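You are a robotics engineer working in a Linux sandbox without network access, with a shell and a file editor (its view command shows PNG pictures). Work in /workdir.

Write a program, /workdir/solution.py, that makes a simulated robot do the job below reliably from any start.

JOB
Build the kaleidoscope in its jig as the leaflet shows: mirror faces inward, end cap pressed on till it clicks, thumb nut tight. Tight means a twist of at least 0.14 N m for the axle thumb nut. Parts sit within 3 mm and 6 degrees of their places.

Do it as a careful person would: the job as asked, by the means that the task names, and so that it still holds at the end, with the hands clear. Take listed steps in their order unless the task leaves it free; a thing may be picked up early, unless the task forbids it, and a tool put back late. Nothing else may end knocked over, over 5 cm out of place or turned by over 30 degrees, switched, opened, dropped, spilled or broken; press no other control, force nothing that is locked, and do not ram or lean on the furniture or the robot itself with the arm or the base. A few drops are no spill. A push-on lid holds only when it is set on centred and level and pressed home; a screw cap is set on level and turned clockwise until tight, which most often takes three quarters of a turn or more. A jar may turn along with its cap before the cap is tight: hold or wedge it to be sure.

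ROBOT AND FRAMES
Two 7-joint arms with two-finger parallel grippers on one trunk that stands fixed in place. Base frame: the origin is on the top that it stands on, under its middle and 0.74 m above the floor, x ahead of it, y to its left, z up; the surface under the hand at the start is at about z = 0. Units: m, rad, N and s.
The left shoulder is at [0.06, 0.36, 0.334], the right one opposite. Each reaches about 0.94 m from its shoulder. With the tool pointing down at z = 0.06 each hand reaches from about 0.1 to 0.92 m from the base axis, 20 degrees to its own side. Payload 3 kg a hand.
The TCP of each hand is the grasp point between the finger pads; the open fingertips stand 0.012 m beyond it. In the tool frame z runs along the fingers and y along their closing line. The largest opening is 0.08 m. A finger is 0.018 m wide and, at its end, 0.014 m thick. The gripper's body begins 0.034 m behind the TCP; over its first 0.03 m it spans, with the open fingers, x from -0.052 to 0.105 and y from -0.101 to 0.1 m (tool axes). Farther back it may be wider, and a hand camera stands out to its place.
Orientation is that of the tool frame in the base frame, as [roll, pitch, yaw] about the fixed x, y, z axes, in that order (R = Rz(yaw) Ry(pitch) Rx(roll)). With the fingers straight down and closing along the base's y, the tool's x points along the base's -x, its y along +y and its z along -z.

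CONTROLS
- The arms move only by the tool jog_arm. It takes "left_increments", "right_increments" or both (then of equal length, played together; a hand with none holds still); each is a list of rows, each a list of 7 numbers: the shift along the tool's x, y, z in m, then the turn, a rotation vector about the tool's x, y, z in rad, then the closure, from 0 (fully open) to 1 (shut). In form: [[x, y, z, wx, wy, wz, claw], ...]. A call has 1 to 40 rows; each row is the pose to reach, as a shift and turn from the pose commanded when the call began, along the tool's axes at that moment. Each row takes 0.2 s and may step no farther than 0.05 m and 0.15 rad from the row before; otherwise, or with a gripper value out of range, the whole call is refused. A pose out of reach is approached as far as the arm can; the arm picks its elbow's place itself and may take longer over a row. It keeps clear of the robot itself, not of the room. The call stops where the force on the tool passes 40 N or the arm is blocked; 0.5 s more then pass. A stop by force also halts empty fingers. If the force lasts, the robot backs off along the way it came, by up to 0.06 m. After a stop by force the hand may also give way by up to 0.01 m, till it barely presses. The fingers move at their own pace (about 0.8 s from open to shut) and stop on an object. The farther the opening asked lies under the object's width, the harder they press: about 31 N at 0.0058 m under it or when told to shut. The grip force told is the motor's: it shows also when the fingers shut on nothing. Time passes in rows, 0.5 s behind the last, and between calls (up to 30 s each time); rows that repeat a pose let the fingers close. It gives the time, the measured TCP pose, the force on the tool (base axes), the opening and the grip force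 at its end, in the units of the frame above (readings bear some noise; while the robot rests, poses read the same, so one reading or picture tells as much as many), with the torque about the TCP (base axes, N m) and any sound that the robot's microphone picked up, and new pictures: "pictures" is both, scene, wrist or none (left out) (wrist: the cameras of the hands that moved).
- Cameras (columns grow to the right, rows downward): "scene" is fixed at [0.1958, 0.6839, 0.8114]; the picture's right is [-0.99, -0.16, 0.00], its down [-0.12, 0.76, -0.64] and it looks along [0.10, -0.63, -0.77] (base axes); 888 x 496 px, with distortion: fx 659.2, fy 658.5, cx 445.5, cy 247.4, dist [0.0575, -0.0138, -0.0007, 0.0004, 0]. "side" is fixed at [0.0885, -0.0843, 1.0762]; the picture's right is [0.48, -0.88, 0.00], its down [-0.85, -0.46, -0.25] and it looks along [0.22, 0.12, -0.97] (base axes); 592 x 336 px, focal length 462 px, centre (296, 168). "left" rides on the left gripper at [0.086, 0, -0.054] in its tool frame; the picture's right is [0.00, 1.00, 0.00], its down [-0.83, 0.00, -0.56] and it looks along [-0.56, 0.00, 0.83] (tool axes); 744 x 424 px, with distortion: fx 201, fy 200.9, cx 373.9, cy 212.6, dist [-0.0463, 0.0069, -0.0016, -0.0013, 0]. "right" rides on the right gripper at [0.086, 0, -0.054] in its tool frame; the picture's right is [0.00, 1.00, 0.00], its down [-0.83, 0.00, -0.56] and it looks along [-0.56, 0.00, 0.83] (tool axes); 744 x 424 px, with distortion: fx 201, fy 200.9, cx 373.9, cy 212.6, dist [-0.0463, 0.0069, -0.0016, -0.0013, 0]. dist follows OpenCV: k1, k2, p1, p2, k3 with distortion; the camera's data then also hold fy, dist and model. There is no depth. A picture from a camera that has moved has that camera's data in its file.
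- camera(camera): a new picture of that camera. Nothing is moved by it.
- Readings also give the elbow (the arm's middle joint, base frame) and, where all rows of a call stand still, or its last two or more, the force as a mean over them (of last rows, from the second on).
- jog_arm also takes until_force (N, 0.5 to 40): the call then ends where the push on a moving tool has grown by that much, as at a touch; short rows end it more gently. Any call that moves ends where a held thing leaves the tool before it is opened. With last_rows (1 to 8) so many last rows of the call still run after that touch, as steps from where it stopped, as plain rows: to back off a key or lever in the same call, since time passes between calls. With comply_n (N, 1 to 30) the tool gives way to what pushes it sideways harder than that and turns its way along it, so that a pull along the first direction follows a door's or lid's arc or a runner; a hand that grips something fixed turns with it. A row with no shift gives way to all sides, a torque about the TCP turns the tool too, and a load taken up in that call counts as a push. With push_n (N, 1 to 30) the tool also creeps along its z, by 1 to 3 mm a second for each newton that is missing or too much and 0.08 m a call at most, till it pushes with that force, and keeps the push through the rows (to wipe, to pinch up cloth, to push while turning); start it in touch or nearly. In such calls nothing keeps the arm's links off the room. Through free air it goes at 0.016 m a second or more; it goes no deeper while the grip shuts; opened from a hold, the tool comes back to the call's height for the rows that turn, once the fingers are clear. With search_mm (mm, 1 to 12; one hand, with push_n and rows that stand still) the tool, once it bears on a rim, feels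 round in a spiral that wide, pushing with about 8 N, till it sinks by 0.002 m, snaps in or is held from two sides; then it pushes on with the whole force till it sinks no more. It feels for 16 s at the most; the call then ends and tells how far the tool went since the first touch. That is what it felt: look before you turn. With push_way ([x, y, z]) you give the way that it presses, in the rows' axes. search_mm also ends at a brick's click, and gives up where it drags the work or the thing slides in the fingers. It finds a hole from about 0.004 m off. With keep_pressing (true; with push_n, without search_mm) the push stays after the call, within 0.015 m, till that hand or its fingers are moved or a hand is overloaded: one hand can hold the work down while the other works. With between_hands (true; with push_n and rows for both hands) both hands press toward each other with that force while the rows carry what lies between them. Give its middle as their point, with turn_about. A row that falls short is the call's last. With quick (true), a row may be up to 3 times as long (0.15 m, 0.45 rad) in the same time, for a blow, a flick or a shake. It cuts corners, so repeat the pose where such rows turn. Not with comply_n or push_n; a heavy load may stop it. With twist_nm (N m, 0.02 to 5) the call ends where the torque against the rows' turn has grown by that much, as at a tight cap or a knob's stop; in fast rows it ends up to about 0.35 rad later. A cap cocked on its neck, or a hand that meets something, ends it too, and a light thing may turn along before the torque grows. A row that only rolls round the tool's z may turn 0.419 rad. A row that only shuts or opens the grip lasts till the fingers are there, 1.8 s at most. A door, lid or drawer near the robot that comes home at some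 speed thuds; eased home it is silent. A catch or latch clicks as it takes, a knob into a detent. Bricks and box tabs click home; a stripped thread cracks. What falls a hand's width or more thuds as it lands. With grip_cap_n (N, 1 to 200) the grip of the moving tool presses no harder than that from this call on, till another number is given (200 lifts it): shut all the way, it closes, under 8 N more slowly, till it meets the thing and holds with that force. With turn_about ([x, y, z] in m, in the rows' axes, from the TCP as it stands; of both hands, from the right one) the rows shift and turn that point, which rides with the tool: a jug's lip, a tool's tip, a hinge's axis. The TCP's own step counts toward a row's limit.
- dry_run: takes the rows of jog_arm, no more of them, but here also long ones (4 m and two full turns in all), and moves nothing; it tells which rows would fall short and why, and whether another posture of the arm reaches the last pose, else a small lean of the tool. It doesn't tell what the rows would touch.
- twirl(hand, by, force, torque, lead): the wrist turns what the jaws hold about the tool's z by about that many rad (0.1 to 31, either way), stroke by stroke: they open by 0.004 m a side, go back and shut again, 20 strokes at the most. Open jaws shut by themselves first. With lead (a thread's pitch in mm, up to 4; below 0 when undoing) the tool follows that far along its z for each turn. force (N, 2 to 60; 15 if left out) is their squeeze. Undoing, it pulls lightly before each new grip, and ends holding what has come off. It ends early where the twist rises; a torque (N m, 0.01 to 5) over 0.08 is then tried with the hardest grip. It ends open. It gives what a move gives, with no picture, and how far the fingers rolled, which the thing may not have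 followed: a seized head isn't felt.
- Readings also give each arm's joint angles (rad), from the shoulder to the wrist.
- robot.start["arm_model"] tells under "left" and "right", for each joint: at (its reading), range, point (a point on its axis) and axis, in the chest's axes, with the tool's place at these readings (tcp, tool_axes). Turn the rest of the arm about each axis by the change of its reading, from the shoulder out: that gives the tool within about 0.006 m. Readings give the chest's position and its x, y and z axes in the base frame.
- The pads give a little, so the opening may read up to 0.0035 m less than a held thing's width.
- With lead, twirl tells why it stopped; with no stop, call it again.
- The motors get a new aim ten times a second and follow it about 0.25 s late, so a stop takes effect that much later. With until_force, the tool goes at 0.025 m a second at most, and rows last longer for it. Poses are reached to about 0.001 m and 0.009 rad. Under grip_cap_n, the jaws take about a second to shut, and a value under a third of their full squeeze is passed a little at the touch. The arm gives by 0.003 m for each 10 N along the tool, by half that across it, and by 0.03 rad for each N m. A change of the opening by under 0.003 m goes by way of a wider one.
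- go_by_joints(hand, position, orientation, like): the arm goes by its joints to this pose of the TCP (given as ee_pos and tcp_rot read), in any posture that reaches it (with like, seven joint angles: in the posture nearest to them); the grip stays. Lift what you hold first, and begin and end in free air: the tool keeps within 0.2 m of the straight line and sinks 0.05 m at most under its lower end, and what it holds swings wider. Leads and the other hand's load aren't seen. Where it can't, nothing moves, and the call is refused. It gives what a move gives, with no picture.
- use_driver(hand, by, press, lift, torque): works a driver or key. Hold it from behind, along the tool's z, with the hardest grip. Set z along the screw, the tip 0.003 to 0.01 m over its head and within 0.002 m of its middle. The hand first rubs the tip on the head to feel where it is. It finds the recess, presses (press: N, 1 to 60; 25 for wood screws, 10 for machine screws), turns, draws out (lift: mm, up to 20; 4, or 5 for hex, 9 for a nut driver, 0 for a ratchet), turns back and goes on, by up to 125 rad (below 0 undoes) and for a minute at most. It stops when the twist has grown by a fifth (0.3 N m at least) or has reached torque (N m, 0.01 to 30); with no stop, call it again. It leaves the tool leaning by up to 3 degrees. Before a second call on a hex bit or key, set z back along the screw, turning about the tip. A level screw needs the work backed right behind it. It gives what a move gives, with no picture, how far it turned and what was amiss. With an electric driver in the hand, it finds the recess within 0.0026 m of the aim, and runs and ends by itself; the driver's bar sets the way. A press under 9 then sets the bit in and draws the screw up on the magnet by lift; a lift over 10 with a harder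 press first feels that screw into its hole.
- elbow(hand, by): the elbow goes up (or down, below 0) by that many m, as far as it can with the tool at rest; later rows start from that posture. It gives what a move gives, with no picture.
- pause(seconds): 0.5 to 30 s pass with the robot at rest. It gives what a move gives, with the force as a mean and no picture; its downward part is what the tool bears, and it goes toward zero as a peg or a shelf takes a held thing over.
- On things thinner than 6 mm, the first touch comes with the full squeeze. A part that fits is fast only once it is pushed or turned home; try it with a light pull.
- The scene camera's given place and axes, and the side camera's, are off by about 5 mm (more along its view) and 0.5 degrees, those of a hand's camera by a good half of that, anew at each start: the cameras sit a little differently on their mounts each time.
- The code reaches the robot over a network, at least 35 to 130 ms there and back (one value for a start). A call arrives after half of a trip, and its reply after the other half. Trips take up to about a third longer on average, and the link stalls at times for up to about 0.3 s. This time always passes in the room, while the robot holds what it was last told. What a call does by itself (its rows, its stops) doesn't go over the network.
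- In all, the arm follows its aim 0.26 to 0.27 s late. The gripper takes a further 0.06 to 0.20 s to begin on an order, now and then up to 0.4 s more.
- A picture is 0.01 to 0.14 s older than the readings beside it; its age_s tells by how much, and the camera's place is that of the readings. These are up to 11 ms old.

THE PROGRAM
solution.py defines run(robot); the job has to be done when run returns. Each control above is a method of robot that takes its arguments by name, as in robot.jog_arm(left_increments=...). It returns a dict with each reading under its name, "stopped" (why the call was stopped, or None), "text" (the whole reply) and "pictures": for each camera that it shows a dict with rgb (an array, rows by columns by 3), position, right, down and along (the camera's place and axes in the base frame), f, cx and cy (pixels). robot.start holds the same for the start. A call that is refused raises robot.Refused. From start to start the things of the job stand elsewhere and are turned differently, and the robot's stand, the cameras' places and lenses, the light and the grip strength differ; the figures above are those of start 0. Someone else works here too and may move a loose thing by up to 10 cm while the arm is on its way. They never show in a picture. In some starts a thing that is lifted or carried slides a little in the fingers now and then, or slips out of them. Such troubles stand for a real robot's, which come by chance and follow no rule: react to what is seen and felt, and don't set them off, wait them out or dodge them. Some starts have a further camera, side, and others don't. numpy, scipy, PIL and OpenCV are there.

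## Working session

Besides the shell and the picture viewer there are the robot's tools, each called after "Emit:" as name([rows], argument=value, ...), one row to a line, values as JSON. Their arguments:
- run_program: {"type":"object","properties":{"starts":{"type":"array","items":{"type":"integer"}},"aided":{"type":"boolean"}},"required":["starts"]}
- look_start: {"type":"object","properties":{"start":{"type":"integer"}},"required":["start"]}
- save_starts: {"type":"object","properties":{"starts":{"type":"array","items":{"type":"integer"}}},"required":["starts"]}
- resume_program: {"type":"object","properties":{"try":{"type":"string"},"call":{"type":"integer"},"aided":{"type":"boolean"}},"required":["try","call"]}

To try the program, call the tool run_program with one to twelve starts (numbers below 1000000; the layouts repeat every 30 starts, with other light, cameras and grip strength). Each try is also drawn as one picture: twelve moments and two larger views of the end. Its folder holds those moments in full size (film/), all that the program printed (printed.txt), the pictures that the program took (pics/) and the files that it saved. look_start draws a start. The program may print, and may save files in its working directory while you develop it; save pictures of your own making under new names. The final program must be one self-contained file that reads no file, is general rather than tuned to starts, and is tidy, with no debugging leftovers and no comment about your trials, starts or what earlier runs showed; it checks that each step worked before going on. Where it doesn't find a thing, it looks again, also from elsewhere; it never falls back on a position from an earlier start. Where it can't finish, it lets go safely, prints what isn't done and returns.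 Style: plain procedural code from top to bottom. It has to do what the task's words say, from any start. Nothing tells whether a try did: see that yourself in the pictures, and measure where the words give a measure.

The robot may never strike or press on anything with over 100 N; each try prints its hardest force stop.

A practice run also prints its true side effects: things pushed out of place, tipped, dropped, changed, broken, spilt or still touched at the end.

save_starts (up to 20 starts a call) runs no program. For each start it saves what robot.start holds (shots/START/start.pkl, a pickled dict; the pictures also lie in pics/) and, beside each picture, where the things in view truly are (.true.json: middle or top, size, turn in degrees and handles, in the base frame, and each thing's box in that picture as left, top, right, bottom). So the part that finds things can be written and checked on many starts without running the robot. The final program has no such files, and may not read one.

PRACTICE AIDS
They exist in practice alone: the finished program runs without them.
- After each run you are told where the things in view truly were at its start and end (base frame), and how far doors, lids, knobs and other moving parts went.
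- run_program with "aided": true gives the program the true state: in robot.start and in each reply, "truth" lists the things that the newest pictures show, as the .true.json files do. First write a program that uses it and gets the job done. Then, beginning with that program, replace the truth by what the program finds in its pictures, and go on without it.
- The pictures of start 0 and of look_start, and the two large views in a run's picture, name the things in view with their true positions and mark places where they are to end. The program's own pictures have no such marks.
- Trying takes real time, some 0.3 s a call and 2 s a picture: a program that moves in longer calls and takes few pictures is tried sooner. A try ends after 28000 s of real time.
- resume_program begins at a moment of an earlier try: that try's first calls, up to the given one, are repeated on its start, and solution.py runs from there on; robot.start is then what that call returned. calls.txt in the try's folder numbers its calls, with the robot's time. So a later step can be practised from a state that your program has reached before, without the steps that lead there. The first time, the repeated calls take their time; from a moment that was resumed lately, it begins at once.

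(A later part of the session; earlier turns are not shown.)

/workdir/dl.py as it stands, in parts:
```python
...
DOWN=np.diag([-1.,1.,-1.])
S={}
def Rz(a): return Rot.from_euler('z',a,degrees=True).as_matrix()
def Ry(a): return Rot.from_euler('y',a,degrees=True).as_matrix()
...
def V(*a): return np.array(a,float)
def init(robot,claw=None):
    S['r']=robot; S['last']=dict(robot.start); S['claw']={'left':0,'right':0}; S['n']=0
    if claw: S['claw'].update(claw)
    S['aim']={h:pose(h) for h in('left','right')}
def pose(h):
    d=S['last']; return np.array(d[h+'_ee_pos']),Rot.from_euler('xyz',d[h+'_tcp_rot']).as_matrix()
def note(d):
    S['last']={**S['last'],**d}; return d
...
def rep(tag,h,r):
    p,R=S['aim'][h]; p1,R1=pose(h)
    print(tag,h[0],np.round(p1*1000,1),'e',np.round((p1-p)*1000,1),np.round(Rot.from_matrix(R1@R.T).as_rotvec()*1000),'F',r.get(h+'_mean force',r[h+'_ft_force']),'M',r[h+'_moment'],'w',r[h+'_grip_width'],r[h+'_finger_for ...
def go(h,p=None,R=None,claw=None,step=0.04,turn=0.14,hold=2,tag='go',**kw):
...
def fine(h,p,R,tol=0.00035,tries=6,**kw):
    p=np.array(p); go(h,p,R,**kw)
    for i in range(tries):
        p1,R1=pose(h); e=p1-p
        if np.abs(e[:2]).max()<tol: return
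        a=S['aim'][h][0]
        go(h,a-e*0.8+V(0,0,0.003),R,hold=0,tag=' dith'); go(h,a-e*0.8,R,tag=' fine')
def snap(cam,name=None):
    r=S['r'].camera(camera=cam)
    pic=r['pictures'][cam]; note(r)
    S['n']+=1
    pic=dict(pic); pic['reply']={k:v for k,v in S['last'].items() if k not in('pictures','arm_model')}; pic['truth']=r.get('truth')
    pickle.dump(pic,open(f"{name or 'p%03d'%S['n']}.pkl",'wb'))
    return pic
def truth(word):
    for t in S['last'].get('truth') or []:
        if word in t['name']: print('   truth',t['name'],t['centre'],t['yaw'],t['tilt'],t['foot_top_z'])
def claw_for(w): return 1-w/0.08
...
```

```bash
cd /workdir; cat runs/019_start0/printed.txt | cut -c1-330; cat runs/019_start0/calls.txt | tail -45; cat shots/0/pics/*scene*.true.json | head -120
```

```text
go r [346.9  71.9 223.6] e [1.2 0.7 0.5] [-5.  4.  7.] F [0.13, 0.19, -1.0] M [-0.02, 0.03, 0.0] w 0.015 31.0  
 dith r [345.2  71.2 225.7] e [0.5 0.6 0. ] [-5.  4.  7.] F [-0.8, 0.3, -1.1] M [-0.01, 0.02, 0.01] w 0.015 30.2  
 fine r [345.5  70.4 222.4] e [ 0.8 -0.2 -0.3] [-5.  4.  7.] F [0.08, 0.15, -0.66] M [0.01, 0.02, 0.0] w 0.015 31.1  
  down r [345.4  70.7 219.8] e [0.7 0.1 9.1] [-5.  4.  6.] F [-0.3, 0.3, -0.1] M [-0.01, 0.0, -0.02] w 0.015 30.9 stopped in row 4 (right hand): the force on the tool changed by as much as was asked; the commanded pose now l 
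still r [344.6  72.2 206.7] e [ -0.8   1.5 -13.1] [0. 0. 1.] F [0.01, -0.39, 2.37] M [-0.03, -0.02, -0.01] w 0.0146 30.5 stopped in row 3 (right hand): it sank and bears again, or is held from two sides; the commanded pose is now t {'the right tool went since the first touch': [-0.0002, 0.0017, -0.0131]}
stopped in row 3 (right hand): it sank and bears again, or is held from two sides; the commanded pose is now the measured one 425.2
   truth red colour wheel [0.345, 0.071, 0.194] -120.0 0 [0.187, 0.202]
   truth kaleidoscope barrel [0.318, 0.071, 0.106] -90.0 0 [0.012, 0.201]
  up r [345.3  72.  224.1] e [ 0.7 -0.2  0. ] [0. 0. 0.] F [-0.34, -0.15, -0.79] M [-0.03, 0.0, -0.02] w 0.0146 31.4  
go r [342.8  73.8 222.1] e [ 0.6  0.1 -1. ] [4. 0. 1.] F [0.07, -0.11, -0.72] M [0.0, -0.02, -0.03] w 0.0146 31.0  
 dith r [341.7  73.2 227.1] e [-0.  -0.4  0.2] [4. 0. 1.] F [0.1, 0.2, -0.5] M [0.03, -0.06, 0.0] w 0.0146 30.8  
 fine r [341.8  73.2 223.8] e [ 0.1 -0.4 -0.1] [4. 0. 1.] F [-0.01, 0.24, -0.47] M [-0.02, -0.03, 0.01] w 0.0146 31.0  
  down r [341.8  73.  219.7] e [ 0.1 -0.6  7.8] [4. 0. 1.] F [0.8, 0.5, 0.3] M [0.0, 0.0, 0.04] w 0.0146 31.1 stopped in row 4 (right hand): the force on the tool changed by as much as was asked; the commanded pose now l 
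still r [344.8  72.6 206.4] e [  3.   -0.4 -13.3] [0. 0. 0.] F [-0.16, -0.3, 2.33] M [0.03, 0.0, -0.02] w 0.0146 30.9 stopped in row 3 (right hand): it sank and bears again, or is held from two sides; the commanded pose is now t {'the right tool went since the first touch': [0.0029, -0.0008, -0.013]}
stopped in row 3 (right hand): it sank and bears again, or is held from two sides; the commanded pose is now the measured one 439.0
   truth red colour wheel [0.345, 0.071, 0.194] -120.0 0 [0.187, 0.202]
   truth kaleidoscope barrel [0.318, 0.071, 0.106] -90.0 0 [0.012, 0.201]
  up r [344.9  72.3 224.6] e [ 0.1 -0.3  0.5] [0. 0. 0.] F [0.3, 0.1, -0.67] M [0.02, 0.0, -0.01] w 0.0146 31.1  
go r [343.8  71.  223.4] e [ 0.1 -0.2  0.3] [4. 0. 1.] F [-0.29, 0.04, -0.57] M [0.04, 0.01, -0.02] w 0.0146 30.5  
  down r [344.2  71.5 206.6] e [ 0.5  0.3 43.5] [4. 0. 1.] F [-0.2, -0.2, 1.4] M [0.01, 0.01, -0.01] w 0.0146 31.2 stopped in row 6 (right hand): the force on the tool changed by as much as was asked; the commanded pose now l 
   truth red colour wheel [0.344, 0.07, 0.195] -119.0 0 [0.187, 0.202]
go r [344.2  71.5 206.5] e [ 0.   0.  -0.1] [0. 0. 0.] F [-0.03, 0.04, -0.07] M [0.01, 0.02, -0.01] w 0.0296 0.0  
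   truth red colour wheel [0.344, 0.07, 0.195] -119.0 1 [0.187, 0.202]
go r [344.3  70.3 286.9] e [ 0.1 -1.2  0.3] [0. 0. 0.] F [0.15, -0.25, -0.16] M [-0.03, 0.0, 0.0] w 0.0296 0.0  
   truth red colour wheel [0.344, 0.07, 0.195] -119.0 1 [0.187, 0.202]
   truth black spacer [0.408, 0.086, 0.017] 41.0 0 [0.012, 0.022]
go r [407.7  85.5 269.5] e [-0.3 -0.5 -0.5] [-5. -1. -2.] F [0.23, 0.08, -0.13] M [-0.01, 0.02, -0.01] w 0.0296 0.0  
go r [427.7  85.5 270.5] e [-0.3 -0.5  0.5] [-1. -4. -2.] F [-0.12, 0.01, 0.07] M [-0.01, 0.0, 0.02] w 0.0296 0.1  
   truth black spacer [0.408, 0.086, 0.017] 41.0 0 [0.012, 0.022]
go r [426.1  85.5 160.3] e [-1.9 -0.5  0.3] [-1. -4. -2.] F [0.23, 0.0, -0.18] M [0.0, -0.03, -0.01] w 0.0296 0.0  
   truth black spacer [0.408, 0.086, 0.017] 41.0 0 [0.012, 0.022]
[0.443, 0.45, 0.433, 1.936, -0.044, 1.007, -2.499] [0.2279, -0.2409, 0.5867]
go r [417.8  84.8  80.1] e [-0.2 -1.2  0.1] [-1. -4. -2.] F [-0.16, 0.06, -0.1] M [-0.02, -0.01, -0.01] w 0.0296 0.0  
   truth black spacer [0.408, 0.086, 0.017] 41.0 0 [0.012, 0.022]
go r [409.8  85.2  27.2] e [-0.5 -1.4  0.5] [-1. -4. -2.] F [-0.22, -0.3, 0.12] M [-0.03, 0.02, 0.03] w 0.0296 0.0  
   truth black spacer [0.408, 0.086, 0.017] 41.0 0 [0.012, 0.022]
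[0.518, 0.691, 0.356, 1.957, -0.126, 0.75, -2.459] [0.2731, -0.2069, 0.5282]
go r [409.8  85.2  27.3] e [-0.5 -1.4  0.6] [-1. -4. -2.] F [0.01, -0.18, 0.05] M [-0.04, -0.02, 0.07] w 0.0124 31.2  
   truth black spacer [0.409, 0.085, 0.017] 33.0 0 [0.012, 0.022]
go r [437.5  84.8  80. ] e [-0.5 -1.2  0. ] [-1. -4. -2.] F [-0.08, -0.09, 0.15] M [0.02, 0.02, 0.01] w 0.0124 31.1  
   truth black spacer [0.436, 0.084, 0.07] 33.0 0 [0.065, 0.075]
go r [437.6  85.5 260.5] e [-0.4 -0.5  0.5] [-1. -4. -2.] F [0.05, -0.15, 0.13] M [-0.01, 0.0, 0.02] w 0.0124 31.4  
   truth black spacer [0.436, 0.085, 0.25] 33.0 0 [0.245, 0.255]
273 404.8 s jog_arm
274 406.0 s jog_arm
275 406.9 s jog_arm
276 408.1 s jog_arm
277 409.5 s jog_arm
278 410.3 s jog_arm
279 411.6 s jog_arm
280 413.0 s jog_arm
281 413.9 s jog_arm
282 415.2 s jog_arm
283 416.0 s jog_arm
284 417.3 s jog_arm
285 418.7 s jog_arm
286 425.2 s jog_arm
287 425.4 s camera
288 427.3 s jog_arm
289 428.6 s jog_arm
290 429.5 s jog_arm
291 430.7 s jog_arm
292 432.2 s jog_arm
293 439.0 s jog_arm
294 439.1 s camera
295 441.0 s jog_arm
296 442.2 s jog_arm
297 444.1 s jog_arm
298 444.2 s camera
299 446.1 s jog_arm
300 446.2 s camera
301 448.3 s jog_arm
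302 448.4 s camera
303 450.9 s jog_arm
304 453.3 s jog_arm
305 453.5 s camera
306 458.9 s jog_arm
307 459.1 s camera
308 463.4 s jog_arm
309 463.5 s camera
310 467.3 s jog_arm
311 467.5 s camera
312 469.7 s jog_arm
313 469.9 s camera
314 473.4 s jog_arm
315 473.5 s camera
316 481.8 s jog_arm
317 481.9 s camera
{"time_s": 0.0, "things": [{"name": "mirror strip", "centre": [0.299, 0.2, 0.077], "size": [0.032, 0.002, 0.122], "yaw": -90.0, "tilt": 1, "foot_top_z": [0.016, 0.138], "box": [425, 282, 432, 346]}, {"name": "mirror strip", "centre": [0.299, 0.265, 0.077], "size": [0.032, 0.002, 0.122], "yaw": -90.0, "tilt": 1, "foot_top_z": [0.016, 0.138], "box": [415, 324, 422, 388]}, {"name": "mirror strip", "centre": [0.299, 0.33, 0.077], "size": [0.032, 0.002, 0.122], "yaw": -90.0, "tilt": 1, "foot_top_z": [0.016, 0.138], "box": [404, 371, 413, 435]}, {"name": "red colour wheel", "centre": [0.404, -0.181, 0.019], "size": [0.076, 0.076, 0.014], "yaw": -122.0, "tilt": 0, "foot_top_z": [0.012, 0.026], "box": [390, 140, 431, 171]}, {"name": "green colour wheel", "centre": [0.243, -0.295, 0.018], "size": [0.076, 0.076, 0.014], "yaw": 57.0, "tilt": 17, "foot_top_z": [-0.004, 0.04], "box": [486, 117, 527, 134]}, {"name": "black spacer", "centre": [0.408, 0.086, 0.017], "size": [0.014, 0.014, 0.01], "yaw": 41.0, "tilt": 0, "foot_top_z": [0.012, 0.022], "box": [369, 264, 377, 275]}, {"name": "brass end cap", "centre": [0.352, 0.173, 0.024], "size": [0.058, 0.05, 0.024], "yaw": -109.0, "tilt": 0, "foot_top_z": [0.012, 0.036], "box": [370, 296, 411, 331]}, {"name": "axle thumb nut", "centre": [0.245, 0.033, 0.019], "size": [0.025, 0.025, 0.014], "yaw": 123.0, "tilt": 0, "foot_top_z": [0.012, 0.026], "box": [474, 247, 491, 263]}, {"name": "kaleidoscope leaflet", "centre": [0.622, 0.023, 0.133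], "size": [0.42, 0.193, 0.265], "yaw": -88.0, "tilt": 0, "foot_top_z": [0.0, 0.265], "box": [96, 186, 321, 345]}, {"name": "kaleidoscope barrel", "centre": [0.317, 0.07, 0.106], "size": [0.058, 0.061, 0.189], "yaw": -90.0, "tilt": 0, "foot_top_z": [0.012, 0.201], "box": [409, 180, 453, 273]}, {"name": "kaleidoscope work board", "centre": [0.32, 0.07, 0.021], "size": [0.72, 0.33, 0.042], "yaw": -90.0, "tilt": 0, "foot_top_z": [0.0, 0.042], "box": [242, 115, 554, 500]}]}
```

View /workdir/start0/pics/000_scene.png

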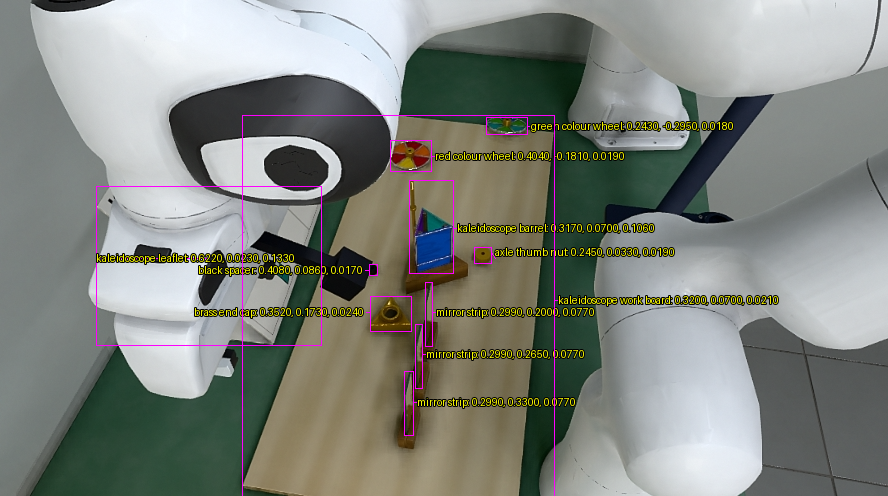

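```bash
cd /workdir; cat >> dl.py <<'EOF'
def still(h,n,**kw):
    r=note(S['r'].jog_arm(**{h+'_increments':[[0,0,0,0,0,0,float(S['claw'][h])]]*n},**kw)); rep('still',h,r); print('    ',r['stopped'],r['t']); S['aim'][h]=pose(h); return r
EOF
cat > solution.py <<'EOF'
import sys
sys.path.insert(0,'/workdir')
from dl import *
def run(robot):
    init(robot,claw={'right':1}); h='right'
    z0=.0191
    for i in range(3):
        still(h,3,push_n=4,search_mm=2)
        snap(h); truth('red'); truth('barrel')
        if pose(h)[0][2]<.203: break
    go(h,S['aim'][h][0]*V(1,1,0)+V(0,0,z0+.149),step=.004,until_force=4,tag='  down'); snap(h); truth('red')
EOF
```

```text
(no output)
```

Emit:
resume_program(try="019_start0", call=297, aided=true)

```text
start 0: the program ran to its end; ended at 454 s after 4 calls; force stops 0; side effects: ks red is still touched; picture: runs/020_start0/film.png
truly, at the start (base frame, m): mirror strip middle [0.299, 0.2, 0.077], turned -90.0 degrees; mirror strip middle [0.299, 0.265, 0.077], turned -90.0 degrees; mirror strip middle [0.299, 0.33, 0.077], turned -90.0 degrees; red colour wheel middle [0.404, -0.181, 0.019], turned -122.0 degrees; green colour wheel middle [0.243, -0.295, 0.018], turned 57.0 degrees; black spacer middle [0.408, 0.086, 0.017], turned 41.0 degrees; brass end cap middle [0.352, 0.173, 0.024], turned -109.0 degrees; axle thumb nut middle [0.245, 0.033, 0.019], turned 123.0 degrees; kaleidoscope leaflet middle [0.622, 0.023, 0.133], turned -88.0 degrees; kaleidoscope barrel middle [0.317, 0.07, 0.106], turned -90.0 degrees; kaleidoscope work board middle [0.32, 0.07, 0.021], turned -90.0 degrees
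truly, at the end (base frame, m): red colour wheel middle [0.343, 0.071, 0.158], turned -119.0 degrees; black spacer middle [0.408, 0.086, 0.017], turned 41.0 degrees; brass end cap middle [0.325, 0.064, 0.134], turned 32.0 degrees; axle thumb nut middle [0.245, 0.033, 0.019], turned 123.0 degrees; kaleidoscope barrel middle [0.317, 0.071, 0.106], turned -90.0 degrees; kaleidoscope work board middle [0.32, 0.07, 0.021], turned -90.0 degrees; kaleidoscope leaflet middle [0.622, 0.023, 0.133], turned -88.0 degrees; label middle [0.249, 0.8, 0.075], turned -90.0 degrees; label feeder middle [0.286, 0.8, 0.038], turned -90.0 degrees
still r [343.3  72.9 170.3] e [ -0.9   1.3 -36.3] [-8. -1.  0.] F [0.13, -0.34, 0.92] M [-0.03, 0.03, 0.0] w 0.0149 31.0 stopped in row 3 (right hand): it sank and bears again, or is held from two sides; the commanded pose is now t {'the right tool went since the first touch': [-0.0012, 0.0012, -0.0364]}
     stopped in row 3 (right hand): it sank and bears again, or is held from two sides; the commanded pose is now the measured one 452.6
   truth red colour wheel [0.343, 0.072, 0.158] -119.0 0 [0.151, 0.165]
   truth kaleidoscope barrel [0.317, 0.071, 0.106] -90.0 0 [0.012, 0.201]
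  down r [343.4  72.9 170.3] e [0.1 0.  2.2] [ 1. -0.  0.] F [-0.39, -0.98, 2.72] M [-0.01, 0.05, -0.02] w 0.0149 31.1  
   truth red colour wheel [0.343, 0.071, 0.158] -119.0 0 [0.151, 0.165]
```

```bash
cd /workdir; cat >> dl.py <<'EOF'
def tr(word):
    for t in S['last'].get('truth') or []:
        if word in t['name']: return t
EOF
cat > solution.py <<'EOF'
import sys
sys.path.insert(0,'/workdir')
from dl import *
def run(robot):
    init(robot,claw={'right':1}); h='right'
    go(h,claw=claw_for(.03),hold=4); snap(h); truth('red')
    go(h,S['aim'][h][0]+V(0,0,.1),step=.02); snap(h); truth('red'); truth('spacer')
    c=V(.408,.086,0)
    R=Rz(194)@Ry(-25)@DOWN
    go(h,c+V(0,0,.27),Rz(140)@DOWN)
    go(h,c+V(0.03,0,.27),R)
    go(h,c+V(0.03,0,.08),R,until_force=4,step=.01)
    go(h,c+V(0,0,.019)-R[:,2]*.009,R,until_force=3,step=.004); snap(h); truth('spacer')
    go(h,claw=1,hold=5); snap(h); truth('spacer')
    go(h,c+V(0.03,0,.08),R,step=.01,until_force=4)
    c2=V(.42,-.08,0)
    go(h,c2+V(0.03,0,.08),R,step=.02)
    go(h,c2+V(0,0,.017)-R[:,2]*.009,R,until_force=2,step=.004); snap(h); truth('spacer')
    go(h,claw=claw_for(.035),hold=4)
    go(h,S['aim'][h][0]+V(0,0,.06),step=.02)
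    R=Rz(90)@DOWN
    go(h,c2+V(0,0,.1),R); snap(h); truth('spacer')
    c2=np.array(tr('spacer')['centre'])*V(1,1,0)
    go(h,c2+V(0,0,.06),R); snap(h)
    fine(h,c2+V(0,0,.0255),R,tries=2); snap(h)
    go(h,claw=1,hold=5); snap(h); truth('spacer')
    go(h,c2+V(0,0,.25),R); snap(h); truth('spacer')
    A=V(.3437,.0712,0); z0=.0135
    go(h,A+V(0,0,.25),R); snap(h); truth('spacer')
    fine(h,A+V(0,0,.204+z0),R,tries=2); snap(h); truth('spacer')
    go(h,A+V(0,0,z0+.163),step=.004,until_force=3,tag='  down'); snap(h); truth('spacer')
    for i in range(3):
        if pose(h)[0][2]<.18: break
        still(h,3,push_n=4,search_mm=3)
        snap(h); truth('spacer'); truth('barrel')
    go(h,claw=claw_for(.03),hold=4); snap(h); truth('spacer')
    go(h,S['aim'][h][0]+V(0,0,.08),step=.02); snap(h); truth('red'); truth('spacer')
EOF
```

```text
(no output)
```

Emit:
resume_program(try="020_start0", call=300, aided=true)

```text
start 0: the program ran to its end; ended at 540 s after 45 calls; force stops 0; side effects: none; picture: runs/021_start0/film.png
truly, at the start (base frame, m): mirror strip middle [0.299, 0.2, 0.077], turned -90.0 degrees; mirror strip middle [0.299, 0.265, 0.077], turned -90.0 degrees; mirror strip middle [0.299, 0.33, 0.077], turned -90.0 degrees; red colour wheel middle [0.404, -0.181, 0.019], turned -122.0 degrees; green colour wheel middle [0.243, -0.295, 0.018], turned 57.0 degrees; black spacer middle [0.408, 0.086, 0.017], turned 41.0 degrees; brass end cap middle [0.352, 0.173, 0.024], turned -109.0 degrees; axle thumb nut middle [0.245, 0.033, 0.019], turned 123.0 degrees; kaleidoscope leaflet middle [0.622, 0.023, 0.133], turned -88.0 degrees; kaleidoscope barrel middle [0.317, 0.07, 0.106], turned -90.0 degrees; kaleidoscope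 work board middle [0.32, 0.07, 0.021], turned -90.0 degrees
truly, at the end (base frame, m): red colour wheel middle [0.343, 0.07, 0.158], turned -119.0 degrees; black spacer middle [0.343, 0.07, 0.17], turned 39.0 degrees; brass end cap middle [0.324, 0.063, 0.134], turned 32.0 degrees; axle thumb nut middle [0.245, 0.033, 0.019], turned 123.0 degrees; kaleidoscope barrel middle [0.317, 0.07, 0.106], turned -90.0 degrees; kaleidoscope work board middle [0.32, 0.07, 0.021], turned -90.0 degrees; kaleidoscope leaflet middle [0.622, 0.023, 0.133], turned -88.0 degrees; label middle [0.249, 0.8, 0.075], turned -90.0 degrees; label feeder middle [0.286, 0.8, 0.038], turned -90.0 degrees
426.  -80.1  27.1] e [ 0.6  0.6 -1.6] [-0. -2. -0.] F [0.0, 0.2, 0.1] M [-0.01, -0.01, 0.02] w 0.0352 0.0  
 fine r [426.1 -80.1  25. ] e [ 0.7  0.6 -0.7] [-0. -2. -0.] F [-0.13, -0.09, 0.33] M [-0.04, -0.01, 0.0] w 0.0352 0.0  
go r [426.1 -80.   25. ] e [ 0.7  0.7 -0.7] [-0. -2. -0.] F [-0.3, 0.11, -0.02] M [0.0, 0.01, 0.03] w 0.013 31.3  
   truth black spacer [0.426, -0.08, 0.017] 39.0 0 [0.012, 0.022]
go r [424.1 -81.8 251.5] e [-1.9 -1.8  1.5] [-0. -2. -0.] F [-0.51, 0.23, 0.63] M [-0.04, 0.02, -0.01] w 0.013 30.9  
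   truth black spacer [0.424, -0.082, 0.244] 39.0 0 [0.239, 0.249]
go r [344.7  71.4 252.7] e [1.  0.2 2.7] [-0. -2. -0.] F [-0.28, 0.39, 0.26] M [0.03, 0.01, -0.02] w 0.013 30.9  
   truth black spacer [0.345, 0.071, 0.245] 39.0 0 [0.24, 0.25]
go r [345.2  70.6 220.9] e [ 1.5 -0.6  3.4] [-0. -2. -0.] F [-0.1, 0.23, -0.71] M [0.0, -0.01, 0.04] w 0.013 31.0  
 dith r [344.2  71.3 220.9] e [ 1.7 -0.4  3.1] [ 0. -2.  2.] F [-0.2, 0.6, 0.5] M [-0.02, 0.02, 0.0] w 0.013 30.8  
 fine r [344.1  71.3 217. ] e [ 1.6 -0.4  2.2] [-0. -2. -0.] F [0.09, -0.03, 0.41] M [0.0, 0.01, 0.01] w 0.013 31.5  
 dith r [343.1  71.2 218.7] e [ 0.9 -0.4  0.5] [ 0. -2.  2.] F [0.0, 0.3, 0.0] M [0.0, -0.02, 0.01] w 0.013 30.8  
 fine r [343.   71.  216.4] e [ 0.8 -0.6  1.2] [-0. -2. -0.] F [-0.38, -0.13, -0.29] M [-0.01, 0.02, -0.03] w 0.013 31.1  
   truth black spacer [0.343, 0.071, 0.209] 39.0 0 [0.204, 0.214]
  down r [344.2  71.3 200.1] e [ 0.5  0.1 23.6] [-0. -2. -0.] F [-0.4, 1.0, 0.0] M [-0.01, 0.01, 0.01] w 0.013 31.2 stopped in row 6 (right hand): the force on the tool changed by as much as was asked; the commanded pose now l 
   truth black spacer [0.344, 0.071, 0.193] 39.0 0 [0.188, 0.198]
still r [341.9  71.9 178.1] e [ -2.3   0.6 -22. ] [ 0.  1. -7.] F [0.3, -0.43, 3.54] M [-0.04, -0.01, 0.01] w 0.013 31.1  {'the right tool went since the first touch': [-0.0015, 0.001, 0.0002]}
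     None 535.8
   truth black spacer [0.342, 0.072, 0.17] 39.0 0 [0.165, 0.175]
   truth kaleidoscope barrel [0.317, 0.071, 0.106] -90.0 0 [0.012, 0.201]
go r [342.   71.7 178.1] e [ 0.1 -0.2  0. ] [0. 0. 0.] F [0.18, -0.15, 0.05] M [0.03, -0.01, 0.0] w 0.0301 0.1  
   truth black spacer [0.343, 0.07, 0.17] 39.0 0 [0.165, 0.175]
go r [341.7  72.6 258.1] e [-0.2  0.7  0. ] [-0. -0.  9.] F [-0.65, -0.37, 0.47] M [0.01, 0.04, -0.01] w 0.0301 0.1  
   truth red colour wheel [0.343, 0.07, 0.158] -119.0 0 [0.151, 0.165]
   truth black spacer [0.343, 0.07, 0.17] 39.0 0 [0.165, 0.175]
```

```bash
cd /workdir; cat > solution.py <<'EOF'
import sys
sys.path.insert(0,'/workdir')
from dl import *
def run(robot):
    init(robot,claw={'right':claw_for(.03)}); h='right'
    c=V(.243,-.295,0)
    R=Rz(180)@DOWN
    go(h,V(.36,-.1,.3),Rz(130)@DOWN)
    go(h,c+V(0.06,0,.25),R); snap(h)
    print(S['last']['right_joint angles'],S['last']['right_elbow'])
    R=Rz(180)@Ry(-20)@DOWN
    go(h,c+V(0.06,0,.14),R,claw=0); snap(h); truth('green')
    print(S['last']['right_joint angles'],S['last']['right_elbow'])
    go(h,c+V(0.03,0,.08),R); snap(h); truth('green')
    print(S['last']['right_joint angles'],S['last']['right_elbow'])
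    go(h,c+V(0.09,0,.14),R)
    R=Rz(90)@DOWN
    go(h,c+V(0.05,0,.14),R); snap(h); truth('green')
    print(S['last']['right_joint angles'],S['last']['right_elbow'])
    go(h,c+V(0.0,0,.07),R); snap(h); truth('green')
    print(S['last']['right_joint angles'],S['last']['right_elbow'])
EOF
tail -3 runs/021_start0/calls.txt
```

```text
343 538.3 s camera
344 540.2 s jog_arm
345 540.3 s camera
```

```bash
cd /workdir; cat solution.py | head -8; ls runs | tail -3
```

```text
import sys
sys.path.insert(0,'/workdir')
from dl import *
def run(robot):
    init(robot,claw={'right':claw_for(.03)}); h='right'
    c=V(.243,-.295,0)
    R=Rz(180)@DOWN
    go(h,V(.36,-.1,.3),Rz(130)@DOWN)
019_start0
020_start0
021_start0
```

Emit:
resume_program(try="021_start0", call=344, aided=true)

```text
start 0: the program ran to its end; ended at 557 s after 12 calls; force stops 0; side effects: pressed on wallx- with the arm or base; picture: runs/022_start0/film.png
truly, at the start (base frame, m): mirror strip middle [0.299, 0.2, 0.077], turned -90.0 degrees; mirror strip middle [0.299, 0.265, 0.077], turned -90.0 degrees; mirror strip middle [0.299, 0.33, 0.077], turned -90.0 degrees; red colour wheel middle [0.404, -0.181, 0.019], turned -122.0 degrees; green colour wheel middle [0.243, -0.295, 0.018], turned 57.0 degrees; black spacer middle [0.408, 0.086, 0.017], turned 41.0 degrees; brass end cap middle [0.352, 0.173, 0.024], turned -109.0 degrees; axle thumb nut middle [0.245, 0.033, 0.019], turned 123.0 degrees; kaleidoscope leaflet middle [0.622, 0.023, 0.133], turned -88.0 degrees; kaleidoscope barrel middle [0.317, 0.07, 0.106], turned -90.0 degrees; kaleidoscope work board middle [0.32, 0.07, 0.021], turned -90.0 degrees
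truly, at the end (base frame, m): red colour wheel middle [0.343, 0.07, 0.158], turned -119.0 degrees; green colour wheel middle [0.243, -0.295, 0.018], turned 57.0 degrees; black spacer middle [0.343, 0.07, 0.17], turned 39.0 degrees; brass end cap middle [0.324, 0.063, 0.134], turned 32.0 degrees; axle thumb nut middle [0.245, 0.033, 0.019], turned 123.0 degrees; label middle [0.249, 0.8, 0.075], turned -90.0 degrees; kaleidoscope barrel middle [0.317, 0.07, 0.106], turned -90.0 degrees; kaleidoscope work board middle [0.32, 0.07, 0.021], turned -90.0 degrees; label feeder middle [0.286, 0.8, 0.038], turned -90.0 degrees; kaleidoscope leaflet middle [0.622, 0.023, 0.133], turned -88.0 degrees
04] w 0.03 0.1  
go r [ 329.6 -193.   269.3] e [ 26.6 102.   19.3] [  -8.   11. -454.] F [-0.2, 1.0, -0.4] M [0.0, 0.01, 0.03] w 0.03 0.0 stopped in row 5 (right hand): the arm was blocked (forearm on something outside); the commanded pose is now t {'the right forearm leant on something, up to 237 N': '', 'hardest press of base, trunk or arm so far': '216 N', 'stops so far': 1}
[0.559, -0.658, -0.005, 2.852, -0.003, 0.962, -2.131] [-0.0482, -0.4284, 0.6359]
go r [ 301.8 -296.1  140.7] e [-1.2 -1.1  0.7] [ 1. -2. -5.] F [0.36, -0.31, -0.69] M [0.0, -0.01, -0.01] w 0.08 0.1  {'hardest press of base, trunk or arm so far': '216 N', 'stops so far': 1}
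   truth green colour wheel [0.243, -0.295, 0.018] 57.0 17 [-0.004, 0.04]
[0.553, -0.349, -0.387, 2.96, -0.075, 0.85, -2.869] [0.0456, -0.4055, 0.6562]
go r [ 301.5 -296.9  140. ] e [28.5 -1.9 60. ] [-3. -0. -6.] F [-0.4, 0.7, -0.8] M [0.0, -0.03, -0.03] w 0.08 0.0 stopped in row 1 (right hand): the arm was blocked (forearm on something outside); the commanded pose is now t {'the right forearm leant on something, up to 80 N': '', 'hardest press of base, trunk or arm so far': '216 N', 'stops so far': 2}
   truth green colour wheel [0.243, -0.295, 0.018] 57.0 17 [-0.004, 0.04]
[0.614, -0.356, -0.461, 2.96, -0.117, 0.852, -2.836] [0.0471, -0.4166, 0.656]
go r [ 333.  -295.2  138.7] e [ 0.  -0.2 -1.3] [-5. -0. -5.] F [0.69, 0.06, -0.31] M [-0.01, -0.02, -0.03] w 0.08 0.0  {'hardest press of base, trunk or arm so far': '216 N', 'stops so far': 2}
go r [ 301.7 -295.9  139.8] e [ 8.7 -0.9 -0.2] [ 49.  54. 309.] F [-0.6, -0.3, 0.1] M [-0.01, 0.03, 0.01] w 0.08 0.0  {'right hand out of reach, approached as far as the arm can': "row 10 (row 10: the arm would meet the robot's body; short by 0.001 m and 0.052 rad)", 'hardest press of base, trunk or arm so far': '216 N', 'stops so far': 2}
   truth green colour wheel [0.243, -0.295, 0.018] 57.0 17 [-0.004, 0.04]
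[-0.752, -1.417, 1.436, 3.032, 1.417, 1.504, -2.52] [-0.1099, -0.0874, 0.3923]
go r [ 301.6 -295.4  140.2] e [58.6 -0.4 70.2] [ 50.  54. 310.] F [0.2, -0.1, 0.1] M [0.01, 0.01, 0.03] w 0.08 0.2  {'right hand out of reach, approached as far as the arm can': 'row 1 (row 1: joint 4 at its end (1 is at the shoulder); short by 0.03 m and 0.105 rad)', 'hardest press of base, trunk or arm so far': '216 N', 'stops so far': 2}
   truth green colour wheel [0.243, -0.295, 0.018] 57.0 17 [-0.004, 0.04]
[-0.75, -1.415, 1.435, 3.032, 1.414, 1.504, -2.522] [-0.1099, -0.0874, 0.3923]
```

```bash
cd /workdir; cat lst2.py; python lst2.py | cut -c1-260; cat runs/022_start0/printed.txt | cut -c1-600 | head -5
```

```text
import json,pickle,glob,sys
import numpy as np
for s in range(40):
    th={}
    for f in glob.glob(f'shots/{s}/pics/*.true.json'):
        for t in json.load(open(f))['things']:
            th[(t['name'],tuple(t['centre']))]=t
    b=([t for t in th.values() if 'barrel' in t['name']]+[dict(centre=[0,0],yaw=0)])[0]
    out=f"{s:2d} B {b['centre'][:2]} {b['yaw']} "
    for n in ['nut','spacer','cap','green','red']:
        l=[t for t in th.values() if n in t['name']]
        if not l: out+=f' {n}:NONE'; continue
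        t=l[0]
        out+=f" {n}:({t['centre'][0]:.2f},{t['centre'][1]:.2f},{t['centre'][2]:.3f})"+(f"T{t['tilt']}" if t['tilt'] else '')
    oth=[t['name'] for t in th.values() if not any(k in t['name'] for k in ['nut','spacer','cap','green','red','kaleid','mirror'])]
    print(out,[ (t['yaw']) for t in th.values() if 'mirror' in t['name']],oth)
 0 B [0.317, 0.07] -90.0  nut:(0.24,0.03,0.019) spacer:(0.41,0.09,0.017) cap:(0.35,0.17,0.024) green:(0.24,-0.29,0.018)T17 red:(0.40,-0.18,0.019) [-90.0, -90.0, -90.0] []
 1 B [0.367, -0.08] -90.0  nut:(0.25,-0.37,0.019) spacer:(0.32,-0.21,0.017) cap:(0.45,-0.02,0.024) green:(0.25,-0.08,0.019) red:(0.49,-0.36,0.019) [-90.0, -90.0, -90.0] []
 2 B [0.367, -0.03] -90.0  nut:(0.43,-0.01,0.019) spacer:(0.31,-0.09,0.017) cap:(0.24,0.11,0.024) green:(0.38,-0.21,0.019) red:(0.26,-0.32,0.019) [-90.0, -90.0, -90.0] []
 3 B [0.367, -0.13] -90.0  nut:(0.48,-0.25,0.019) spacer:(0.19,-0.33,0.005) cap:(0.51,-0.17,0.024) green:(0.26,-0.04,0.019) red:(0.29,-0.33,0.019) [-90.0, -90.0, -90.0] []
 4 B [0.367, 0.02] -90.0  nut:(0.45,-0.02,0.019) spacer:(0.45,-0.32,0.017) cap:(0.42,0.20,0.024) green:(0.49,-0.10,0.019) red:(0.28,-0.14,0.019) [-90.0, -90.0, -90.0] []
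 5 B [0.317, -0.13] -90.0  nut:(0.45,-0.38,0.019) spacer:(0.23,-0.48,0.017) cap:(0.24,0.03,0.024) green:(0.15,-0.14,0.018)T18 red:(0.19,-0.26,0.019) [-90.0, -90.0, -90.0] []
 6 B [0.367, -0.08] -90.0  nut:(0.25,-0.35,0.019) spacer:(0.31,-0.14,0.017) cap:(0.43,-0.41,0.024) green:(0.50,-0.19,0.019) red:(0.20,-0.24,0.017)T16 [-90.0, -90.0, -90.0] []
 7 B [0.367, -0.13] -90.0  nut:(0.27,-0.47,0.019) spacer:(0.22,-0.04,0.017) cap:(0.26,-0.20,0.024) green:(0.26,-0.33,0.019) red:(0.42,-0.32,0.019) [-90.0, -90.0, -90.0] []
 8 B [0.367, -0.08] -90.0  nut:(0.42,-0.40,0.019) spacer:(0.45,-0.14,0.017) cap:(0.30,0.00,0.024) green:(0.26,-0.18,0.019) red:(0.29,-0.44,0.019) [-90.0, -90.0, -90.0] []
 9 B [0.367, -0.08] -90.0  nut:(0.23,-0.40,0.019) spacer:(0.32,-0.46,0.006)T90 cap:(0.46,-0.39,0.024) green:(0.35,-0.36,0.019) red:(0.19,-0.14,0.016)T14 [-90.0, -90.0, -90.0] []
10 B [0.317, 0.02] -90.0  nut:(0.21,0.02,0.019) spacer:NONE cap:(0.21,0.09,0.024) green:(0.39,-0.10,0.019) red:(0.42,0.06,0.019) [-90.0, -90.0, -90.0] ['label feeder']
11 B [0.317, 0.07] -90.0  nut:(0.16,-0.01,0.019) spacer:(0.43,0.04,0.017) cap:(0.26,-0.08,0.024) green:(0.23,-0.25,0.019) red:(0.15,-0.10,0.017)T16 [-90.0, -90.0, -90.0] []
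12 B [0.367, -0.08] -90.0  nut:(0.21,-0.15,0.019) spacer:(0.42,-0.14,0.017) cap:(0.41,0.10,0.024) green:(0.26,0.00,0.019) red:(0.47,-0.03,0.019) [-90.0, -90.0, -90.0] []
13 B [0.367, -0.13] -90.0  nut:(0.29,-0.47,0.019) spacer:(0.22,-0.40,0.017) cap:(0.23,-0.09,0.024) green:(0.32,-0.22,0.019) red:(0.47,-0.45,0.019) [-90.0, -90.0, -90.0] []
14 B [0.367, -0.08] -90.0  nut:(0.48,-0.29,0.019) spacer:(0.26,-0.04,0.017) cap:(0.43,0.04,0.024) green:(0.47,-0.08,0.019) red:(0.23,-0.32,0.019) [-90.0, -90.0, -90.0] []
15 B [0.317, -0.13] -90.0  nut:(0.14,-0.43,0.012)T90 spacer:(0.17,-0.07,0.017) cap:(0.42,-0.09,0.024) green:(0.20,-0.16,0.019) red:(0.24,-0.40,0.019) [-90.0, -90.0, -90.0] []
16 B [0.317, -0.03] -90.0  nut:(0.28,-0.32,0.019) spacer:(0.46,-0.07,0.017) cap:(0.41,0.07,0.024) green:(0.40,-0.32,0.019) red:(0.20,-0.25,0.019) [-90.0, -90.0, -90.0] []
17 B [0.367, -0.08] -90.0  nut:(0.22,-0.20,0.019) spacer:(0.34,-0.16,0.017) cap:(0.28,-0.26,0.024) green:(0.24,-0.01,0.019) red:(0.45,-0.36,0.019) [-90.0, -90.0, -90.0] []
18 B [0.367, -0.08] -90.0  nut:(0.47,-0.10,0.019) spacer:(0.46,-0.22,0.017) cap:(0.25,0.05,0.024) green:(0.21,-0.33,0.019) red:(0.21,-0.11,0.019) [-90.0, -90.0, -90.0] []
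19 B [0, 0] 0  nut:(0.49,-0.02,0.019) spacer:(0.51,-0.16,0.017) cap:(0.22,-0.32,0.024) green:(0.46,-0.29,0.019) red:(0.33,-0.23,0.019) [-90.0, -90.0, -90.0] []
20 B [0.317, -0.13] -90.0  nut:(0.45,-0.18,0.019) spacer:(0.34,-0.48,0.017) cap:(0.26,-0.49,0.024) green:(0.41,-0.26,0.019) red:(0.24,-0.28,0.019) [-90.0, -90.0, -90.0] []
21 B [0.367, -0.13] -90.0  nut:(0.44,-0.15,0.019) spacer:(0.22,-0.21,0.017) cap:(0.27,0.03,0.024) green:(0.46,0.00,0.019) red:(0.48,-0.33,0.019) [-90.0, -90.0, -90.0] []
22 B [0.317, -0.03] -90.0  nut:(0.16,-0.15,0.019) spacer:(0.21,0.05,0.017) cap:(0.20,0.17,0.024) green:(0.41,-0.14,0.019) red:(0.22,-0.06,0.019) [-90.0, -90.0, -90.0] []
23 B [0.317, 0.02] -90.0  nut:(0.20,-0.17,0.019) spacer:(0.24,-0.04,0.017) cap:(0.22,0.06,0.024) green:(0.36,-0.09,0.019) red:(0.29,-0.28,0.019) [-90.0, -90.0, -90.0] []
24 B [0, 0] 0  nut:(0.41,-0.09,0.019) spacer:NONE cap:(0.23,-0.07,0.024) green:(0.42,0.03,0.019) red:(0.44,-0.23,0.019) [-90.0, -90.0, -90.0] []
25 B [0.367, 0.02] -90.0  nut:(0.50,-0.23,0.019) spacer:(0.22,-0.07,0.017) cap:(0.24,0.14,0.024) green:(0.27,-0.34,0.019) red:(0.48,-0.10,0.019) [-90.0, -90.0, -90.0] []
26 B [0.367, -0.08] -90.0  nut:(0.21,-0.18,0.019) spacer:(0.38,-0.02,0.017) cap:(0.49,-0.13,0.024) green:(0.31,-0.20,0.019) red:(0.50,-0.33,0.019) [-90.0, -90.0, -90.0] []
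27 B [0, 0] 0  nut:(0.41,-0.01,0.019) spacer:(0.28,-0.21,0.017) cap:(0.43,0.12,0.024) green:(0.20,-0.26,0.019) red:(0.45,-0.16,0.019) [-90.0, -90.0, -90.0] []
28 B [0.367, -0.08] -90.0  nut:(0.42,-0.14,0.019) spacer:(0.40,-0.01,0.017) cap:(0.30,0.13,0.024) green:(0.22,-0.31,0.019) red:(0.31,-0.43,0.019) [-90.0, -90.0, -90.0] []
29 B [0.367, -0.13] -90.0  nut:(0.34,-0.41,0.019) spacer:(0.28,0.02,0.017) cap:(0.22,-0.09,0.024) green:(0.35,-0.24,0.019) red:(0.48,-0.30,0.019) [-90.0, -90.0, -90.0] []
30 B [0.317, 0.07] -90.0  nut:(0.24,0.03,0.019) spacer:(0.41,0.09,0.017) cap:(0.35,0.17,0.024) green:(0.24,-0.29,0.018)T17 red:(0.40,-0.18,0.019) [-90.0, -90.0, -90.0] []
31 B [0.367, -0.08] -90.0  nut:(0.25,-0.37,0.019) spacer:(0.32,-0.21,0.017) cap:(0.45,-0.02,0.024) green:(0.25,-0.08,0.019) red:(0.49,-0.36,0.019) [-90.0, -90.0, -90.0] []
32 B [0.367, -0.03] -90.0  nut:(0.43,-0.01,0.019) spacer:(0.31,-0.09,0.017) cap:(0.24,0.11,0.024) green:(0.38,-0.21,0.019) red:(0.26,-0.32,0.019) [-90.0, -90.0, -90.0] []
33 B [0.367, -0.13] -90.0  nut:(0.48,-0.25,0.019) spacer:(0.19,-0.33,0.005) cap:(0.51,-0.17,0.024) green:(0.26,-0.04,0.019) red:(0.29,-0.33,0.019) [-90.0, -90.0, -90.0] []
34 B [0.367, 0.02] -90.0  nut:(0.45,-0.02,0.019) spacer:(0.45,-0.32,0.017) cap:(0.41,0.20,0.024) green:(0.49,-0.10,0.019) red:(0.28,-0.14,0.019) [-90.0, -90.0, -90.0] []
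35 B [0.317, -0.13] -90.0  nut:(0.45,-0.38,0.019) spacer:(0.23,-0.48,0.017) cap:(0.24,0.03,0.024) green:(0.15,-0.14,0.018)T18 red:(0.19,-0.26,0.019) [-90.0, -90.0, -90.0] []
36 B [0.367, -0.08] -90.0  nut:(0.25,-0.35,0.019) spacer:(0.31,-0.14,0.017) cap:(0.43,-0.41,0.024) green:(0.50,-0.19,0.019) red:(0.20,-0.24,0.017)T16 [-90.0, -90.0, -90.0] []
37 B [0.367, -0.13] -90.0  nut:(0.27,-0.47,0.019) spacer:(0.22,-0.04,0.017) cap:(0.26,-0.20,0.024) green:(0.26,-0.33,0.019) red:(0.42,-0.32,0.019) [-90.0, -90.0, -90.0] []
38 B [0.367, -0.08] -90.0  nut:(0.42,-0.40,0.019) spacer:(0.45,-0.14,0.017) cap:(0.30,0.00,0.024) green:(0.26,-0.18,0.019) red:(0.29,-0.44,0.019) [-90.0, -90.0, -90.0] []
39 B [0.367, -0.08] -90.0  nut:(0.23,-0.40,0.019) spacer:(0.32,-0.46,0.006)T90 cap:(0.46,-0.39,0.024) green:(0.35,-0.36,0.019) red:(0.19,-0.14,0.016)T14 [-90.0, -90.0, -90.0] []
go r [ 357.6 -100.1  297.9] e [-2.4 -0.1 -2.1] [-1. -2. -5.] F [-0.01, -0.37, -0.05] M [-0.03, 0.0, -0.04] w 0.03 0.1  
go r [ 329.6 -193.   269.3] e [ 26.6 102.   19.3] [  -8.   11. -454.] F [-0.2, 1.0, -0.4] M [0.0, 0.01, 0.03] w 0.03 0.0 stopped in row 5 (right hand): the arm was blocked (forearm on something outside); the commanded pose is now t {'the right forearm leant on something, up to 237 N': '', 'hardest press of base, trunk or arm so far': '216 N', 'stops so far': 1}
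[0.559, -0.658, -0.005, 2.852, -0.003, 0.962, -2.131] [-0.0482, -0.4284, 0.6359]
go r [ 301.8 -296.1  140.7] e [-1.2 -1.1  0.7] [ 1. -2. -5.] F [0.36, -0.31, -0.69] M [0.0, -0.01, -0.01] w 0.08 0.1  {'hardest press of base, trunk or arm so far': '216 N', 'stops so far': 1}
   truth green colour wheel [0.243, -0.295, 0.018] 57.0 17 [-0.004, 0.04]
```

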